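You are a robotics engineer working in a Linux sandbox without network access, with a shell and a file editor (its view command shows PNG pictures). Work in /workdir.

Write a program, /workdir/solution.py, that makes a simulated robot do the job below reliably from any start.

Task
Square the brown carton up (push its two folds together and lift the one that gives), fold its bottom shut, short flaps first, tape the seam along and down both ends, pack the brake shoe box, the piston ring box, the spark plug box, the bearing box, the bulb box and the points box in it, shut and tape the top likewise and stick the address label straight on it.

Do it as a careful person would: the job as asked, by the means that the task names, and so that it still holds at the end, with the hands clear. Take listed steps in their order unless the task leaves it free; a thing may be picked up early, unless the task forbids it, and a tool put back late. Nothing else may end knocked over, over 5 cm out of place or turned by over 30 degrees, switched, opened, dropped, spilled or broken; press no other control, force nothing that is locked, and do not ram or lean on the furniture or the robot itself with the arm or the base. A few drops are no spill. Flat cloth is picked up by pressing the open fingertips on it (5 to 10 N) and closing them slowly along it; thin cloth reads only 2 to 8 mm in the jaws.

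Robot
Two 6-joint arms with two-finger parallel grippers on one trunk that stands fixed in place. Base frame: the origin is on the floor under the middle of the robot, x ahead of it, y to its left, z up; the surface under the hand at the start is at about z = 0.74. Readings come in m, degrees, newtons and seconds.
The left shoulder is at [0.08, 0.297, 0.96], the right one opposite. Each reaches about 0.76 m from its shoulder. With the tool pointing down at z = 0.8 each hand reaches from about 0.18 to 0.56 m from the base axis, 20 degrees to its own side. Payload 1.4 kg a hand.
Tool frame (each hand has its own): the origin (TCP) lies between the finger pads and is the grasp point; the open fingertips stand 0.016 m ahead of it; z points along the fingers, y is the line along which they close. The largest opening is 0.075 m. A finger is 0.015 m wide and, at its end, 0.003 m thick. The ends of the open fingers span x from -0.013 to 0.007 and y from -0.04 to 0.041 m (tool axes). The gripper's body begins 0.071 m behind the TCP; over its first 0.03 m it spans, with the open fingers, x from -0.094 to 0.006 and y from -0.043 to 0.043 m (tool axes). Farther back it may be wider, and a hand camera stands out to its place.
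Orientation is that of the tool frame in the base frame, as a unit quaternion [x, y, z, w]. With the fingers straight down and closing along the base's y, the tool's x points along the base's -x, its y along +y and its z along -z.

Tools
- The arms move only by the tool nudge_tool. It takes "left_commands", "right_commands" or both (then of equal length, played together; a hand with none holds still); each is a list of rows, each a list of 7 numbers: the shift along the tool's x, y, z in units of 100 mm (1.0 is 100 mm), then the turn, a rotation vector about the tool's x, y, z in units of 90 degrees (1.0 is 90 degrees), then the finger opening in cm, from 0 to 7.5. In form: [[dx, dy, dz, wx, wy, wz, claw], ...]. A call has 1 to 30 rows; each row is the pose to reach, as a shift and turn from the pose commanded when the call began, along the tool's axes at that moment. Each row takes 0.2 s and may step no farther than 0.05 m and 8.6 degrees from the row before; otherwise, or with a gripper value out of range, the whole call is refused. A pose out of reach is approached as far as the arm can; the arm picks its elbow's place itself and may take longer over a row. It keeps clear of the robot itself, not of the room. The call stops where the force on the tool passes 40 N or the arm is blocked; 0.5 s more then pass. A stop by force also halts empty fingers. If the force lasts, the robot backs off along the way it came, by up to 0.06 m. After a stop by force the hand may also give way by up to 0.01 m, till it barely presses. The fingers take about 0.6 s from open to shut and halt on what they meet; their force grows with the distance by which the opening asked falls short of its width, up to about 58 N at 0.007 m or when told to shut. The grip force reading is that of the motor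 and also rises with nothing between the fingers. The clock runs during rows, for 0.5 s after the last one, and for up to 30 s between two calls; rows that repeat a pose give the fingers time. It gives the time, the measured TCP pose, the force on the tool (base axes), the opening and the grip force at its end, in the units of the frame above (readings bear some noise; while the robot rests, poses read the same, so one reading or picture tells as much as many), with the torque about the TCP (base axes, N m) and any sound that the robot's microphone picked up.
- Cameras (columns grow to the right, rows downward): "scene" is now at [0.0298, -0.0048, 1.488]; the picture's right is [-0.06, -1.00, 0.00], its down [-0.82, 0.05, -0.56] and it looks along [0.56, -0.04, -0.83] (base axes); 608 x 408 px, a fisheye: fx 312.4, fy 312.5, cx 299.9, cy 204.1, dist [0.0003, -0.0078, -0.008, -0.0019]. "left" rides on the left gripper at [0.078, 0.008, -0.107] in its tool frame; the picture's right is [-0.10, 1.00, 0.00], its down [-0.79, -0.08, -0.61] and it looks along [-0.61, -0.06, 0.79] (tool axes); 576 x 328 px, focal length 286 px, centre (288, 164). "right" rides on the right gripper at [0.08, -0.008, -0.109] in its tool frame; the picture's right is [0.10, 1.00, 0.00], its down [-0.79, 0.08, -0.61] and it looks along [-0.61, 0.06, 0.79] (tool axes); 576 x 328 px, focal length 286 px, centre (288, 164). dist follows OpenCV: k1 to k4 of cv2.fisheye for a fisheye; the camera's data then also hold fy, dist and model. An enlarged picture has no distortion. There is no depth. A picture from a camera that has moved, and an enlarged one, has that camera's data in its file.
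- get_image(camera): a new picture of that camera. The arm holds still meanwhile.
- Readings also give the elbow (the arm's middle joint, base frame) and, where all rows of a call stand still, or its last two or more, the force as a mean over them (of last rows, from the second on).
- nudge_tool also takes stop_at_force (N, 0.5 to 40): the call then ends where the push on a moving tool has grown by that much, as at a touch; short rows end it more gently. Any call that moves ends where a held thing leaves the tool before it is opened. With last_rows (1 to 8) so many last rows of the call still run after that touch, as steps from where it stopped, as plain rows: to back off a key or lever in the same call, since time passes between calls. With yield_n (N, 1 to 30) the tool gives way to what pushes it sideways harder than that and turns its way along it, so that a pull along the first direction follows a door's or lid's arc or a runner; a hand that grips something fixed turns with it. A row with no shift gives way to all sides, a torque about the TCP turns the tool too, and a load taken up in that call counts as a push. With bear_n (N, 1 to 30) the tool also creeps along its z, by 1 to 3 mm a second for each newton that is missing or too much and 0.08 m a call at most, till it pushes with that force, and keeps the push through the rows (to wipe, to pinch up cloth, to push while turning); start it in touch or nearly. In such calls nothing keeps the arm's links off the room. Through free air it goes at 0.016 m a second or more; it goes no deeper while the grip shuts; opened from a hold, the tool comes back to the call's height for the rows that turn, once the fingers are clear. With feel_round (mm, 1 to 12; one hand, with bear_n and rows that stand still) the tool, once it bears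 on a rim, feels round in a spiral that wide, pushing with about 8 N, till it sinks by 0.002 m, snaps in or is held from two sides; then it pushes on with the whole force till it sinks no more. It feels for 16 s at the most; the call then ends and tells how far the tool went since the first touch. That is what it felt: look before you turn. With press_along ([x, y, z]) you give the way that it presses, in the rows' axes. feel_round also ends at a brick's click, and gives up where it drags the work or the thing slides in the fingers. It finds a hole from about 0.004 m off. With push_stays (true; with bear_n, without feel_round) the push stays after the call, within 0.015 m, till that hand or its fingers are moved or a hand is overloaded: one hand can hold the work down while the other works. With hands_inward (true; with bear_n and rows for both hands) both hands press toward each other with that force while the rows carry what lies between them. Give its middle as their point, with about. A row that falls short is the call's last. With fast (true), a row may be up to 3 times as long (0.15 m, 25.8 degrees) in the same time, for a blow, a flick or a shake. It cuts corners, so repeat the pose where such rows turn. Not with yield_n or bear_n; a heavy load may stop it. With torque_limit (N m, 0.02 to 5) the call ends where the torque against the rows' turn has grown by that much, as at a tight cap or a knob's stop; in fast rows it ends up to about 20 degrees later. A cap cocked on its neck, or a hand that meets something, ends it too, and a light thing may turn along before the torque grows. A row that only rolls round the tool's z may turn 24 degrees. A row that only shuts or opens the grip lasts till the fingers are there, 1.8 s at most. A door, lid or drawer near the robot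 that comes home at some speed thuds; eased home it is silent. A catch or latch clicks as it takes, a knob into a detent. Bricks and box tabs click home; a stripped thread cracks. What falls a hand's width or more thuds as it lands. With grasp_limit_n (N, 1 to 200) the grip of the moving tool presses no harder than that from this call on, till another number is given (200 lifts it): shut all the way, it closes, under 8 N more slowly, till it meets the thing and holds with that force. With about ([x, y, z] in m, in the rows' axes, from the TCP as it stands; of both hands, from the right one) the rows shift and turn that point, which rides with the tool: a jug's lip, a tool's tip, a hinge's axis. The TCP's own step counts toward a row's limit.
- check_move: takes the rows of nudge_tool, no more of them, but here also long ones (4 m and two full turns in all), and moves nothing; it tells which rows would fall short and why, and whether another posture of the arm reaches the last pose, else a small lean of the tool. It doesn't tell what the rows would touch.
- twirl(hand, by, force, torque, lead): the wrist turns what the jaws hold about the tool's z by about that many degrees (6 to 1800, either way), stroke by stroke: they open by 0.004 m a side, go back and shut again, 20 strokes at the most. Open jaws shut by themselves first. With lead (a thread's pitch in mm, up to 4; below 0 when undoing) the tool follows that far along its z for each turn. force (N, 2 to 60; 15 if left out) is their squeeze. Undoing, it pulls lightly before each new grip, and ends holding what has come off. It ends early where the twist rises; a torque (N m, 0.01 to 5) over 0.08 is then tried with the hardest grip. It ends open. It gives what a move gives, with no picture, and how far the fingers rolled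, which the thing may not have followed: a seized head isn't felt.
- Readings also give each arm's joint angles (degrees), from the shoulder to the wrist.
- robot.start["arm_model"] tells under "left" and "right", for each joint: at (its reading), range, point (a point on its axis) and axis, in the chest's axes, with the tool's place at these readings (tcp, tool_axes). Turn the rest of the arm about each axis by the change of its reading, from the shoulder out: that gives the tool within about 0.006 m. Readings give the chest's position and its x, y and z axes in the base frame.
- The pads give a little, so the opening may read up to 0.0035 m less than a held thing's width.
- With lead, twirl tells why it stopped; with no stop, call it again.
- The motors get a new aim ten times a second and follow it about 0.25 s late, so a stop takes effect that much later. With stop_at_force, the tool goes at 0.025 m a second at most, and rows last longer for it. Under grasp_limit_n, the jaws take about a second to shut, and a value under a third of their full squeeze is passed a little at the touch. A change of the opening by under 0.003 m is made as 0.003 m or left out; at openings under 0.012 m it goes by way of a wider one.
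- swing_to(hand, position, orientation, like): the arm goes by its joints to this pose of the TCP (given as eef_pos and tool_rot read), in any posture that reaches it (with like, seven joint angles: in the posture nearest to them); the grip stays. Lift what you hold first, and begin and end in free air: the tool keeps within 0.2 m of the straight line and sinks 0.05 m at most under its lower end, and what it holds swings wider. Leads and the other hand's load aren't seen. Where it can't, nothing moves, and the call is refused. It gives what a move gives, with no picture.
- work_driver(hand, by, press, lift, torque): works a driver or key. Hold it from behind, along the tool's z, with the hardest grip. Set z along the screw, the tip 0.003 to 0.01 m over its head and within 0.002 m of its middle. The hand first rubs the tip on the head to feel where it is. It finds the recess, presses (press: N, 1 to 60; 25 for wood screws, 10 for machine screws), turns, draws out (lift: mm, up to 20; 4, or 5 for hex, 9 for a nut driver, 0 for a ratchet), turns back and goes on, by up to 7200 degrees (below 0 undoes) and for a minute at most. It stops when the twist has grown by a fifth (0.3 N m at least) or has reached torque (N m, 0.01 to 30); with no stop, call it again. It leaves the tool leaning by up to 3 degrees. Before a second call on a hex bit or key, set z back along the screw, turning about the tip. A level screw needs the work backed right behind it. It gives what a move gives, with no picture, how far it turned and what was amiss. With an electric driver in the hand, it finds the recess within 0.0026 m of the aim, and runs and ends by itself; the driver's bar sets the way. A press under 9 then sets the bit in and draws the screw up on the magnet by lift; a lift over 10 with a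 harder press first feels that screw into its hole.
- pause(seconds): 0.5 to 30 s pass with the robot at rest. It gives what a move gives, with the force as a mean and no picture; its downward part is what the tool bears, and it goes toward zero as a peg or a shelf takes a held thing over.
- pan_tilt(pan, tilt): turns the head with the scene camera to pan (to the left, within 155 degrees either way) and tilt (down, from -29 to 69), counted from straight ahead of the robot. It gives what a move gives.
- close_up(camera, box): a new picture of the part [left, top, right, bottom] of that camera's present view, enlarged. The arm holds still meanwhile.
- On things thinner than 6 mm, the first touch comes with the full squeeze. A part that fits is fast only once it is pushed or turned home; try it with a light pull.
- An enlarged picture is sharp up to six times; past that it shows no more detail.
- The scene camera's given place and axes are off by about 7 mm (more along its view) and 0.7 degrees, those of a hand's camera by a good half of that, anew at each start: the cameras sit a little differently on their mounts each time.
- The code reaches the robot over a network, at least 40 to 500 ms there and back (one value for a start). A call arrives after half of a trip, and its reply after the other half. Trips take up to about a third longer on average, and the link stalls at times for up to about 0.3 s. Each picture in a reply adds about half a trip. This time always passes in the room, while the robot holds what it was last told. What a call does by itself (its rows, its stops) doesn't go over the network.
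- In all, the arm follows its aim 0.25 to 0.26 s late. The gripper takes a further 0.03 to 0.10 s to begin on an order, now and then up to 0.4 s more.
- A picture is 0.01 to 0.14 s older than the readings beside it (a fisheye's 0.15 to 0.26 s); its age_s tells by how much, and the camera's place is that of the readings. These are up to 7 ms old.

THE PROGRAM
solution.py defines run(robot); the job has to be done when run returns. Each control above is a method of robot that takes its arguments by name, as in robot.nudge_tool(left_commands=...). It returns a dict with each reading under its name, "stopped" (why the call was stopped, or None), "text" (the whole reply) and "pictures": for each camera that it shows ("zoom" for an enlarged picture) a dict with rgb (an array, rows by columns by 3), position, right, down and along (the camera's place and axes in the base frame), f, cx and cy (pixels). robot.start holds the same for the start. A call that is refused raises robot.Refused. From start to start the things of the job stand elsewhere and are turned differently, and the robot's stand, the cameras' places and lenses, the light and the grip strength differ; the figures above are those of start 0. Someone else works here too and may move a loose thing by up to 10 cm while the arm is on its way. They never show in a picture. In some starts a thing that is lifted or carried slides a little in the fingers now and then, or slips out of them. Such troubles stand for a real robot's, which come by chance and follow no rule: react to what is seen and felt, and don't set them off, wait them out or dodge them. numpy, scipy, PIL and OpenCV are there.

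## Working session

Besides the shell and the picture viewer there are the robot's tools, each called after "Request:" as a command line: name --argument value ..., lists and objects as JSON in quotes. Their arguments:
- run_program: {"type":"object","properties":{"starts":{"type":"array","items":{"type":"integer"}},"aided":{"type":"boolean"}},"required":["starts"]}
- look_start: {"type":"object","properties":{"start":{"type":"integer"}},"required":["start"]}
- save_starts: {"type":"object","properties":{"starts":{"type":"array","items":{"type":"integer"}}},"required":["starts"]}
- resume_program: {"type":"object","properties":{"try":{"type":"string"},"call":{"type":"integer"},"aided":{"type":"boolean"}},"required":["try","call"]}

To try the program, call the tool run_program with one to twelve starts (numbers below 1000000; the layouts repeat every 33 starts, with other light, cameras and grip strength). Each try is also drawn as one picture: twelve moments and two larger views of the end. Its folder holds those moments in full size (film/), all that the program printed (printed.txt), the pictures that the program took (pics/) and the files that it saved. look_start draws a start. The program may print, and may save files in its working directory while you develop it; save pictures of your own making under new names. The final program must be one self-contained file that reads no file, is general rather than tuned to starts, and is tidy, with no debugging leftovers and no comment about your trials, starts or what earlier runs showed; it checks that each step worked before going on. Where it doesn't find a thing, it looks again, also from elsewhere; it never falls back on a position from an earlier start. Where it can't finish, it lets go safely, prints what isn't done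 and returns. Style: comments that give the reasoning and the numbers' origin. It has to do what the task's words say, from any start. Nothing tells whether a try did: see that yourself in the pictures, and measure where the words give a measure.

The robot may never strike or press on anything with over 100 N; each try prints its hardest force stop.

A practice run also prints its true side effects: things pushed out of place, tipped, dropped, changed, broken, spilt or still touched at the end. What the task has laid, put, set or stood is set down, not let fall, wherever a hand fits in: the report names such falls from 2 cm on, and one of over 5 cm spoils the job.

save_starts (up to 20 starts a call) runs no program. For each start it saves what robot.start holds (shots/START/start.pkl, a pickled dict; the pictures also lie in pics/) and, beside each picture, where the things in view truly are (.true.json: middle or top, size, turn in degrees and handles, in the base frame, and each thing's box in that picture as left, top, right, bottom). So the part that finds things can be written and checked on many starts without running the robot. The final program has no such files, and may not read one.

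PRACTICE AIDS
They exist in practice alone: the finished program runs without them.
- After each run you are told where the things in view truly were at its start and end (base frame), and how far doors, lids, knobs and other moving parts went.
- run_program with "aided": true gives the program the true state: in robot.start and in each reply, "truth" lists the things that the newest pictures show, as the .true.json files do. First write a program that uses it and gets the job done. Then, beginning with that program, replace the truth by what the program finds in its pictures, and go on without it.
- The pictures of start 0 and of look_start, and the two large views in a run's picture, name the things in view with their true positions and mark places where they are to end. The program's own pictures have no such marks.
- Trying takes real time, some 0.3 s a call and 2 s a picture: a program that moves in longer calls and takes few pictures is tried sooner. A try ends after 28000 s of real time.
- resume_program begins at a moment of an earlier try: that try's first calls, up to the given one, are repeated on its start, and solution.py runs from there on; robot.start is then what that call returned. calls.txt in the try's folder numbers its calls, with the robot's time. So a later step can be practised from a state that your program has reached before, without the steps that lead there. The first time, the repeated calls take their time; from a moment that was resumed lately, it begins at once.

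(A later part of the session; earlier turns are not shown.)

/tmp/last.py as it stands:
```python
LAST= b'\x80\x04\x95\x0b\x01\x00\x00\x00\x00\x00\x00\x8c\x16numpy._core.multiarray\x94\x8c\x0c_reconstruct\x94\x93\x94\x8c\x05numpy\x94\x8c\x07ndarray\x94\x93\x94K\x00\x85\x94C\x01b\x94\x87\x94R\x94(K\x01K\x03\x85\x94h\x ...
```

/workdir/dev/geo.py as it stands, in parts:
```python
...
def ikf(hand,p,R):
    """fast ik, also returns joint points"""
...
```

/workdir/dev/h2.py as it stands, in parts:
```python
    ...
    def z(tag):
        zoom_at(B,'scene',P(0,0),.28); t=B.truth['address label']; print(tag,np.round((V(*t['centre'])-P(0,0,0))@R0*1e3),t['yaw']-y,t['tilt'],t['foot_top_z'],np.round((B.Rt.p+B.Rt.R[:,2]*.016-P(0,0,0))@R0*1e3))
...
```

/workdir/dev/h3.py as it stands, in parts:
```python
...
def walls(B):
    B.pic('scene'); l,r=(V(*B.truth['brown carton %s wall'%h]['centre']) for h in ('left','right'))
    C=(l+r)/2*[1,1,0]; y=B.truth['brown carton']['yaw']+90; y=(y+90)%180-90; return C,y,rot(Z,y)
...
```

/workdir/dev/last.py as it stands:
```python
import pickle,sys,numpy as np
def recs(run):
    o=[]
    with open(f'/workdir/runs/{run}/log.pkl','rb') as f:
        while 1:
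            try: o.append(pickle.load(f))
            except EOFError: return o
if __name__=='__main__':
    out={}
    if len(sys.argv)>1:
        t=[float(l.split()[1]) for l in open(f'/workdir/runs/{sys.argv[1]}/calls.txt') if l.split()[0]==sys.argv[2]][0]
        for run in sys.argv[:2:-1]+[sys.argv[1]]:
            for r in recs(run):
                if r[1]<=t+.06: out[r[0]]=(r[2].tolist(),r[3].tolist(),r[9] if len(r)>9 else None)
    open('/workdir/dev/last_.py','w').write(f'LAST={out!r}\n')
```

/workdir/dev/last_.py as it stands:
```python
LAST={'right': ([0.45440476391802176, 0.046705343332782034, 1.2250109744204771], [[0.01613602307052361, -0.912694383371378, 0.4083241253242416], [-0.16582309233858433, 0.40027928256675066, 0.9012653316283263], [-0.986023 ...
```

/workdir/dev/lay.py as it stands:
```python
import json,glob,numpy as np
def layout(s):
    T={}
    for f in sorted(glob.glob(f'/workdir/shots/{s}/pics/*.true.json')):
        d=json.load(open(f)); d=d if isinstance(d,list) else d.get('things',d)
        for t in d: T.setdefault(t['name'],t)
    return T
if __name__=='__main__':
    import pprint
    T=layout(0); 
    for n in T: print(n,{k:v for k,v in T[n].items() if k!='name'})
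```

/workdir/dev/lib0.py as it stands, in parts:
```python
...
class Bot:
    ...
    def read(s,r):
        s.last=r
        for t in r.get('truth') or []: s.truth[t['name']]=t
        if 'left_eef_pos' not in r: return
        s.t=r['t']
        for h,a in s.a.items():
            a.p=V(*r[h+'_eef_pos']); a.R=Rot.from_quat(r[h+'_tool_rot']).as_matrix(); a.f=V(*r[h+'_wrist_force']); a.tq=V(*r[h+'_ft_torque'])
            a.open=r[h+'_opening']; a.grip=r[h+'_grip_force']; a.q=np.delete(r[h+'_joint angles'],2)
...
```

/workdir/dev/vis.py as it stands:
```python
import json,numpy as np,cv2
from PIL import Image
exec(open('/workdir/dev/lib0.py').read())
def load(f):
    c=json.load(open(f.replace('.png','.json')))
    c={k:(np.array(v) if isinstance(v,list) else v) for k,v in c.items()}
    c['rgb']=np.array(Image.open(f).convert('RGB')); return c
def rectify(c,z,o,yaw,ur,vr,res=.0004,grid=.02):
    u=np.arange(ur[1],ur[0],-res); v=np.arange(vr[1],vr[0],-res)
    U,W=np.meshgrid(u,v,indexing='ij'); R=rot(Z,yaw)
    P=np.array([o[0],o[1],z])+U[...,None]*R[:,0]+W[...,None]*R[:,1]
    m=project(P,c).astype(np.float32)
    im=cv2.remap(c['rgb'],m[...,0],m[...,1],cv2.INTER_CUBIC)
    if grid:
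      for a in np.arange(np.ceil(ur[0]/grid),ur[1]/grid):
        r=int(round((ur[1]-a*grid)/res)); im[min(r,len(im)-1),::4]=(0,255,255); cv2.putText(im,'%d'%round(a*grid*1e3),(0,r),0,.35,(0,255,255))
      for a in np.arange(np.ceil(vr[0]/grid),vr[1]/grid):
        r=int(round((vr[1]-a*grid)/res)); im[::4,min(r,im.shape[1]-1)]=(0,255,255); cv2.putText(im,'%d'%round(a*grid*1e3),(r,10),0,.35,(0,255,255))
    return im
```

View /workdir/runs/033_start6/film.png

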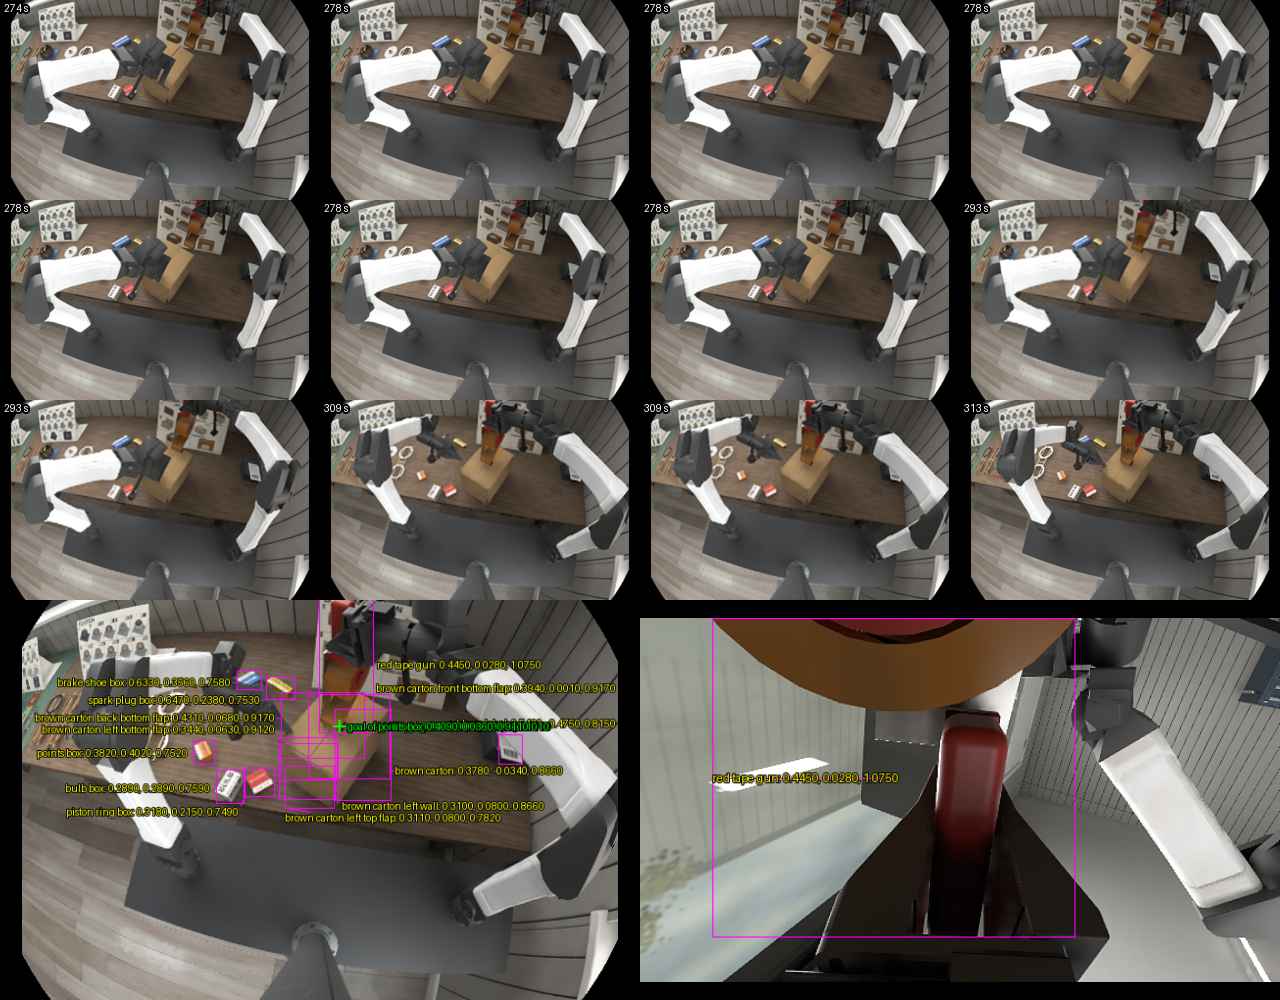

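```bash
cd /workdir; for r in 034 035 037 038 040 041 042 043 044; do echo "== $r"; sed -n '/^def run/,$p' runs/${r}_start6/solution.py | cut -c1-260; done | head -90; for r in runs/0[34]*; do echo $r $(ls $r/pics | wc -l); done | tr '\n' ';'
```

```text
== 034
def run(robot):
    B=Bot(robot); top=.917; C,y,R0=state(B); H=y+90; A=hdir(H); B.scam=B.pic('scene'); b=.024
    def to(a,h,lam,Fa=0,Fz=0,v=.006,**k):
        B.go(right=gun_cmd(C+A*a+Z*(top+h)+R0[:,0]*b,H,lam,A*Fa-Z*Fz),v=v,w=3,**k); P,G=roller_of(B.Rt)
        m=V((P-C)@A,P[2]-top)
        print(np.round((a,h,lam,Fa,Fz),3),'->',np.round((*m,(P-C)@R0[:,0]),3),'lam %.0f'%np.degrees(np.arcsin(G[2,1])),'F',np.round((B.Rt.f@A,B.Rt.f[2]),1))
        return m
    def z(a=.1): zoom_at(B,'scene',C+A*a+Z*(top),.3); tr(B)
    m=to(.05,.014,20,0,4); m=to(.09,.014,45,0,3); ht=m[1]; z(); a=.09
    while m[1]>ht-.006 and a<.15:
        a+=.004; m=to(a,ht,45,0,2.5)
    z()
    to(m[0],min(m[1],ht-.015),48,-2,1); m=to(m[0],-.02,48,-4,0); z()
    m=to(m[0],-.055,48,-4,0); z()
    to(m[0],-.055,48,0,0); to(m[0]+.02,-.06,40); z(); to(m[0]+.06,-.06,40); z()
    B.go(left=[press(1,C+A*.07+R0[:,0]*.06+Z*(top+.01),ypr(-85,49,-118)),press(1,C+A*.07+R0[:,0]*.12+Z*(top+.05),ypr(-85,49,-118))]); to(.19,.08,20,v=.02); to(0,.08,0,v=.02); to(-.2,.06,0,v=.02); z(0)
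== 035
def run(robot):
    B=Bot(robot); top=.917; C,y,R0=state(B); H=y+90; A=hdir(H); B.scam=B.pic('scene'); b=.024
    def to(a,h,lam,Fa=0,Fz=0,v=.006,**k):
        B.go(right=gun_cmd(C+A*a+Z*(top+h)+R0[:,0]*b,H,lam,A*Fa-Z*Fz),v=v,w=3,**k); P,G=roller_of(B.Rt)
        m=V((P-C)@A,P[2]-top)
        print(np.round((a,h,lam,Fa,Fz),3),'->',np.round((*m,(P-C)@R0[:,0]),3),'lam %.0f'%np.degrees(np.arcsin(G[2,1])))
        return m
    def z(a=.1): zoom_at(B,'scene',C+A*a+Z*(top),.3)
    m=to(.05,.014,20,0,4); m=to(.085,.014,48,0,3); ht=m[1]; a=.085
    while m[1]>ht-.012 and a<.15:
        a+=.004; m=to(a,min(ht,m[1]),48,0,2.5)
    m=to(m[0],m[1]-.008,48,-3,0); z()
    m=to(m[0],-.03,48,-4,0)
    m=to(m[0],-.055,48,-4,0); z()
    to(m[0],-.055,48,0,0)
    for d in (.02,.04,.06,.08,.1,.12): to(m[0]+d,-.055+d*.3,48-d*300)
    B.go(left=[press(1,C+A*.07+R0[:,0]*.06+Z*(top+.01),ypr(-85,49,-118)),press(1,C+A*.07+R0[:,0]*.12+Z*(top+.05),ypr(-85,49,-118))]); to(.19,.08,10,v=.02); to(0,.08,0,v=.02); z()
== 037
def run(robot):
    B=Bot(robot); top=.917; C,y,R0=state(B)
    turn_long(B,C,y,V(.405,.03,0),66,top); C,y,R0=state(B)
    jaw_fold(B,C,R0,top); C,y,R0=state(B)
== 038
def run(robot):
    B=Bot(robot); B.Rt.cg=0; top=.917
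    B.joint('left',V(.25,.45,.98),DOWN,0)
    park_gun(B); B.joint('right',V(.3,-.3,.98),DOWN,0)
    C,y,R0=state(B)
    turn_cw(B,C,y,V(.40,.04,0),5,top); C,y,R0=state(B)
    quarter(B,C,R0,-.04,.855,.925,.74+.077+.04,dx=0)
== 040
def run(robot):
    B=Bot(robot); B.Rt.cg=0; top=.917
    B.joint('left',V(.25,.45,.98),DOWN,0)
    park_gun(B); B.joint('right',V(.3,-.3,.98),DOWN,0)
    C,y,R0=state(B)
    turn_cw(B,C,y,V(.40,.04,0),5,top); C,y,R0=state(B)
    quarter(B,C,R0,-.04,.855,.925,.74+.077+.04,dx=0)
    for n,t in B.truth.items():
        if 'carton' in n: print(n,t['centre'])
== 041
def run(robot):
    B=Bot(robot); B.Rt.cg=0; top=.917
    B.joint('left',V(.25,.45,.98),DOWN,0)
    park_gun(B); B.joint('right',V(.3,-.3,.98),DOWN,0)
    C,y,R0=state(B)
    turn_cw(B,C,y,V(.44,.04,0),-3,top); C,y,R0=state(B)
    quarter(B,C,R0,-.04,.855,.925,.74+.077+.04,dx=.02); ends(B)
== 042
def run(robot):
    B=Bot(robot); B.Rt.cg=0; top=.917
    B.joint('left',V(.25,.45,.98),DOWN,0)
    park_gun(B); B.joint('right',V(.3,-.3,.98),DOWN,0)
    C,y,R0=state(B)
    turn_cw(B,C,y,V(.44,.04,0),-3,top); C,y,R0=state(B)
    quarter(B,C,R0,-.04,.855,.925,.74+.077+.04,dx=.02); ends(B)
== 043
def run(robot):
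    B=Bot(robot); B.Rt.cg=0; top=.917
    B.joint('left',V(.25,.45,.98),DOWN,0)
    park_gun(B); B.joint('right',V(.3,-.3,.98),DOWN,0)
    C,y,R0=state(B)
    turn_cw(B,C,y,V(.44,.04,0),-3,top); C,y,R0=state(B)
    quarter(B,C,R0,-.038,.875,.935,.74+.077+.038,dx=.04,n=7); C,y,R0=walls(B); print(C,y)
    quarter(B,C,R0,-.017,.83,.885,.832,dx=.01,n=7,dy=.04); C,y,R0=walls(B); print(C,y)
    B.joint('right',V(.25,-.35,.98),DOWN,0); B.go(left=(B.L.cp+V(0,.05,.1),)); B.joint('left',V(.25,.45,.98),DOWN,7); C,y,R0=walls(B)
    for n,t in B.truth.items():
        if 'carton' in n: print(n[6:],t.get('centre',t.get('top')),t.get('pivot'))
    pack(B,'points box',C,R0,.072,17,.748+.04)
    C,y,R0=walls(B); pack(B,'bulb box',C,R0,.028,0,.748+.04)
== 044
def run(robot):
runs/030_start6 4;runs/031_start6 18;runs/032_start6 20;runs/033_start6 14;runs/034_start6 18;runs/035_start6 12;runs/036_start6 8;runs/037_start6 10;runs/038_start6 4;runs/039_start6 4;runs/040_start6 22;runs/041_start6 24;runs/042_start6 44;runs/043_start6 36;runs/044_start6 36;runs/045_start6 26;runs/046_start6 30;
```

```bash
cd /workdir/dev; cat > t6.py <<'E'
exec(open('lib0.py').read()); exec(open('geo.py').read())
from last import recs
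import glob,os
D=[]
for run in sorted(os.listdir('../runs')):
    if not os.path.exists(f'../runs/{run}/log.pkl'): continue
    prev={}
    for r in recs(run):
        h,t,cp,cR,p,R,q=r[:7]; qc=ikf(h,cp,cR)[0]; qm=ikf(h,p,R)[0]
        if h in prev and cp[2]>.95 and not(h=='right' and 29<int(run[:3])<37): D.append((int(run[:3]),h=='left',*(qc-prev[h]),*(qm-qc),*(p-cp)*1e3,*(q-qm),*qc))
        prev[h]=qc
D=np.array(D); print(len(D))
for hand in (0,1):
  d=D[D[:,1]==hand]
  for j in range(6):
    up=d[:,2+j]>3; dn=d[:,2+j]<-3
    print(hand,j,'up %.2f±%.2f (%d)  dn %.2f±%.2f (%d)'%(np.median(d[up,8+j]),1.5*np.median(abs(d[up,8+j]-np.median(d[up,8+j]))),up.sum(),np.median(d[dn,8+j]),1.5*np.median(abs(d[dn,8+j]-np.median(d[dn,8+j]))),dn.sum()),' q-ik %.2f±%.2f'%(d[:,17+j].mean(),d[:,17+j].std()))
  print(np.percentile(d[:,14:17],[5,50,95],axis=0))
E
python3 t6.py; cd ../runs; for r in 041 042 043 044 045 046; do stat -c '%y %n' ${r}_start6/solution.py ${r}_start6/film.png | cut -c12-19,36-; done; ls -la --time-style=full-iso 043_start6/pics | sed -n '4p;$p'
```

```text
174
0 0 up -0.63±0.46 (14)  dn -0.31±0.42 (44)  q-ik 0.00±0.04
0 1 up -0.63±0.99 (18)  dn 0.31±0.36 (36)  q-ik -0.00±0.06
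0 2 up 0.04±1.04 (19)  dn 1.68±0.80 (37)  q-ik 0.01±0.08
0 3 up -0.20±0.90 (47)  dn 4.47±3.80 (27)  q-ik -0.02±0.10
0 4 up -1.40±0.80 (16)  dn -0.10±0.16 (35)  q-ik 0.01±0.07
0 5 up -1.04±0.87 (39)  dn -0.19±0.65 (27)  q-ik 0.00±0.07
[[-12.2022 -34.1617 -53.2896]
 [ -4.5337  -2.7521  -4.7003]
 [  3.2023   2.2266  10.7977]]
1 0 up -0.71±0.71 (21)  dn 0.13±0.27 (26)  q-ik 0.01±0.04
1 1 up -1.17±1.17 (13)  dn 0.10±0.78 (31)  q-ik 0.00±0.05
1 2 up -0.66±0.57 (31)  dn 0.23±0.69 (30)  q-ik -0.00±0.08
1 3 up -0.22±1.03 (35)  dn -0.12±0.91 (26)  q-ik 0.01±0.09
1 4 up -0.72±1.15 (12)  dn 0.27±0.51 (24)  q-ik -0.00±0.06
1 5 up -0.43±0.53 (23)  dn 0.03±0.60 (30)  q-ik -0.01±0.06
[[ -2.6687  -3.2812 -13.5391]
 [  1.9289   2.062    2.7719]
 [ 24.9168  19.1257   7.1895]]
06:45:51 041_start6/solution.py
00:00:00 041_start6/film.png
06:48:19 042_start6/solution.py
00:00:00 042_start6/film.png
06:56:27 043_start6/solution.py
00:00:00 043_start6/film.png
07:01:30 044_start6/solution.py
00:00:00 044_start6/film.png
07:09:34 045_start6/solution.py
00:00:00 045_start6/film.png
07:11:46 046_start6/solution.py
00:00:00 046_start6/film.png
-rw-r--r-- 1 agent agent    199 1970-01-01 00:00:00.000000000 +0000 262_zoom.json
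-rw-r--r-- 1 agent agent 439276 1970-01-01 00:00:00.000000000 +0000 351_zoom.png
```

```bash
cd /workdir/dev; cat > t7.py <<'E'
from lay import layout
import numpy as np, matplotlib
matplotlib.use('Agg')
import matplotlib.pyplot as plt
fig,A=plt.subplots(5,7,figsize=(14,9.5)); 
col={'brake':'b','piston':'r','spark':'y','bearing':'g','bulb':'k','points':'orange','red':'m','address':'c'}
def rect(a,c,s,y,**k):
    y=np.radians(y);R=np.array([[np.cos(y),-np.sin(y)],[np.sin(y),np.cos(y)]]);P=np.array([[1,1],[1,-1],[-1,-1],[-1,1]])*np.array(s[:2])/2@R.T+c[:2]; a.fill(-P[:,1],P[:,0],**k)
for s,a in zip(range(33),A.flat):
    T=layout(s)
    for n,t in T.items():
        k=n.split()[0]
        if k in col: rect(a,np.array(t['centre']),t['size'],t['yaw'],color=col[k])
    t=T.get('brown carton')
    if t:
        y=np.radians(t['yaw']+90); rect(a,np.array(t['centre'][:2])-.075*np.array([-np.sin(y),np.cos(y)]),(.25,.37),t['yaw']+90,color='tan',alpha=.6)
    a.set_xlim(-.6,.62);a.set_ylim(.1,.9);a.set_aspect(1);a.set_title(str(s),size=8,pad=1);a.tick_params(labelsize=5);a.grid()
plt.tight_layout(pad=.2);plt.savefig('../v/m.png',dpi=100)
E
python3 t7.py
```

```text
Traceback (most recent call last):
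  File "/workdir/dev/t7.py", line 2, in <module>
    import numpy as np, matplotlib
ModuleNotFoundError: No module named 'matplotlib'
```

```bash
cd /workdir/dev; cat > t7.py <<'E'
from lay import layout
import numpy as np, cv2
col={'brake':(255,0,0),'piston':(0,0,255),'spark':(0,220,220),'bearing':(0,160,0),'bulb':(0,0,0),'points':(0,140,255),'red':(200,0,200),'address':(200,200,0)}
M=np.full((6*140,6*230,3),255,'u1')
for s in range(33):
    T=layout(s); im=M[s//6*140:s//6*140+140,s%6*230:s%6*230+230]
    px=lambda P:np.c_[(.55-P[:,1])*200,(.83-P[:,0])*200].round().astype('i4')
    def rect(c,z,y,k):
        y=np.radians(y);R=np.array([[np.cos(y),-np.sin(y)],[np.sin(y),np.cos(y)]]);P=np.array([[1,1],[1,-1],[-1,-1],[-1,1]])*np.array(z[:2])/2@R.T+c[:2]; cv2.fillPoly(im,[px(P)],k)
    t=T.get('brown carton')
    if t:
        y=np.radians(t['yaw']+90); rect(np.array(t['centre'][:2])-.075*np.array([-np.sin(y),np.cos(y)]),(.25,.37),t['yaw']+90,(150,190,220))
    for n,t in T.items():
        k=n.split()[0]
        if k in col: rect(np.array(t['centre']),t['size'],t['yaw'],col[k])
    for x in (.2,.4,.6,.8): cv2.polylines(im,[px(np.array([[x,-.6],[x,.55]]))],0,(200,200,200))
    for y in (-.4,-.2,0,.2,.4): cv2.polylines(im,[px(np.array([[.13,y],[.83,y]]))],0,(200,200,200) if y else (90,90,90))
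    cv2.putText(im,str(s),(2,12),0,.45,(0,0,0)); cv2.rectangle(im,(0,0),(229,139),(0,0,0))
cv2.imwrite('../v/m.png',M)
E
python3 t7.py
```

```text
(no output)
```

View /workdir/v/m.png

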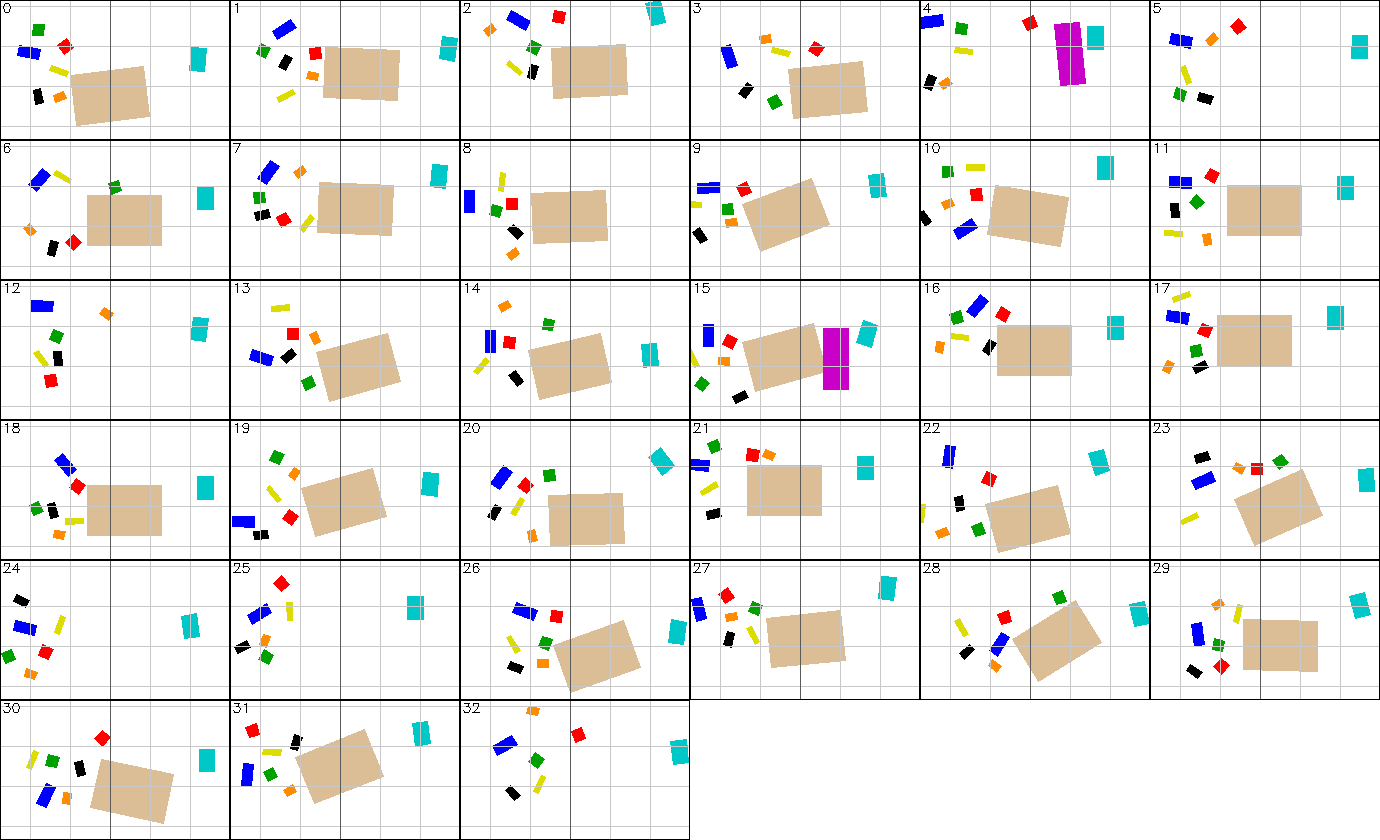

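```bash
cd /workdir/dev; cat > t8.py <<'E'
exec(open('vis.py').read())
import sys
T=[]
for s in map(int,sys.argv[1:]):
    c=load(f'/workdir/shots/{s}/pics/000_scene.png')
    im=rectify(c,.74,(0,0),0,(.1,1.0),(-.65,.65),res=.003,grid=.1); cv2.putText(im,str(s),(200,295),0,.7,(255,255,0),2); T.append(im[:300,:433])
M=np.vstack([np.hstack(T[i:i+3]) for i in range(0,len(T),3)]); Image.fromarray(M).save('../v/m.png')
E
python3 t8.py 2 4 17 32 21 28 3 20 26
```

```text
(no output)
```

View /workdir/v/m.png

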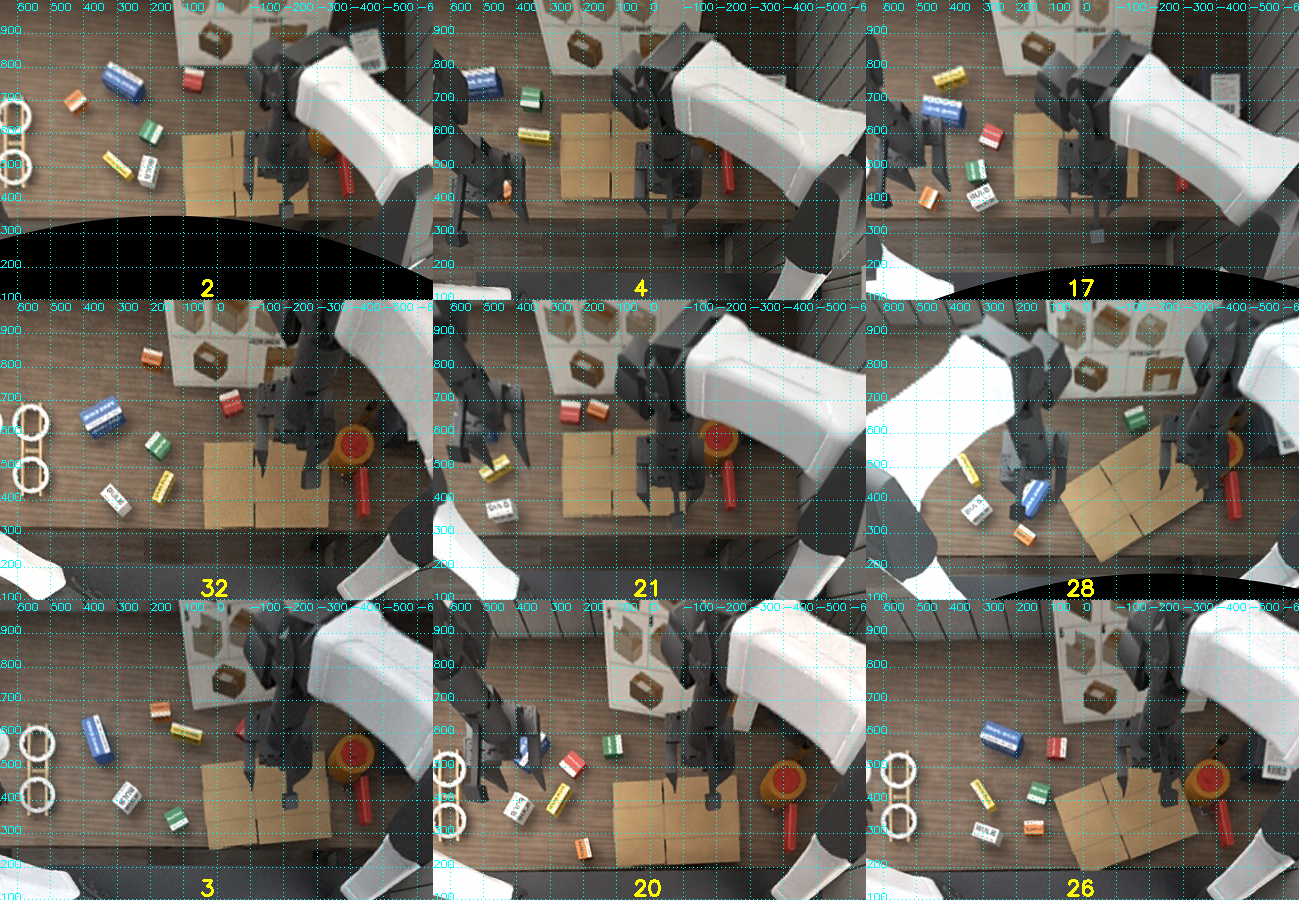

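```bash
cd /workdir/runs; grep -h NOTE */printed.txt | sed 's/NOTE [0-9.]* //; s/[0-9.]\+/N/g' | cut -c1-330 | sort | uniq -c | sort -rn | head -14; cd ../dev; python3 - <<'E'
import pickle
d=pickle.load(open('/workdir/shots/6/start.pkl','rb')); print(d.keys()); print({k:v for k,v in d['pictures']['scene'].items() if k!='rgb'})
import numpy,scipy,cv2,sys; print(numpy.__version__,scipy.__version__,cv2.__version__,sys.version)
E
cat /workdir/runs/043_start6/pics/351_zoom.json
```

```text
     11   ['heard: rip']
      6   ["right joints allow a turn about the tool's z of: [N, -N]"]
      4   ['stopped in row N (left hand): the force on the tool passed its limit at N N (the readings are from after the stop); the commanded pose is now the measured one']
      3   ['left hand out of reach, approached as far as the arm can: row N (row N: the arm would meet the other arm; short by N m and N degrees)', 'right hand out of reach, approached as far as the arm can: row N (row N: the arm would meet the other arm; short by N m and N degrees)', 'stopped in row N (left hand): the arm was blocked (
      2   ['stopped in row N (left hand): the arm was blocked (hand on something outside); the commanded pose is now the measured one']
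      2   ['right hand out of reach, approached as far as the arm can: row N (row N: joint N at its end (N is at the shoulder); short by N m and N degrees)']
      2   ['left hand out of reach, approached as far as the arm can: row N (row N: joint N at its end (N is at the shoulder); short by N m and N degrees)']
      2   ['heard: snap']
      1   ['stopped in row N (right hand): the held thing left the tool; the commanded pose is now the measured one']
      1   ['left hand out of reach, approached as far as the arm can: row N (row N: the arm would meet the other arm; short by N m and N degrees)', 'right hand out of reach, approached as far as the arm can: row N (row N: the arm would meet the other arm; short by N m and N degrees)']
      1   ['heard: thud', 'stopped in row N (left hand): the force on the tool passed its limit at N N (the readings are from after the stop); the commanded pose is now the measured one']
      1   ['heard: snap, rip']
      1   ['heard: rip, rip, rip']
      1   ['heard: rip, rip']
dict_keys(['stopped', 'text', 't', 'left_eef_pos', 'left_tool_rot', 'left_wrist_force', 'left_ft_torque', 'left_opening', 'left_grip_force', 'left_joint angles', 'left_elbow', 'right_eef_pos', 'right_tool_rot', 'right_wrist_force', 'right_ft_torque', 'right_opening', 'right_grip_force', 'right_joint angles', 'right_elbow', 'chest position', 'chest axes', 'head pan, tilt', 'pictures', 'arm_model'])
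{'position': array([0.0118, 0.0113, 1.4725]), 'right': array([ 0.1917, -0.9814,  0.    ]), 'down': array([-0.9147, -0.1787, -0.3624]), 'along': array([ 0.3556,  0.0695, -0.932 ]), 'f': 312.4, 'cx': 299.9, 'cy': 204.1, 'fy': 312.5, 'dist': array([ 0.0003, -0.0078, -0.008 , -0.0019]), 'model': 'fisheye', 'age_s': 0.247}
2.3.5 1.16.1 4.12.0 3.13.15 (main, Aug  5 2026, 12:25:43) [GCC 15.3.0]
{"position": [0.0118, 0.0113, 1.4725], "right": [0.1914, -0.9815, 0.0], "down": [-0.9148, -0.1784, -0.3624], "along": [0.3557, 0.0694, -0.932], "f": 1306.0, "cx": 224.8, "cy": 687.7, "age_s": 0.248}
```

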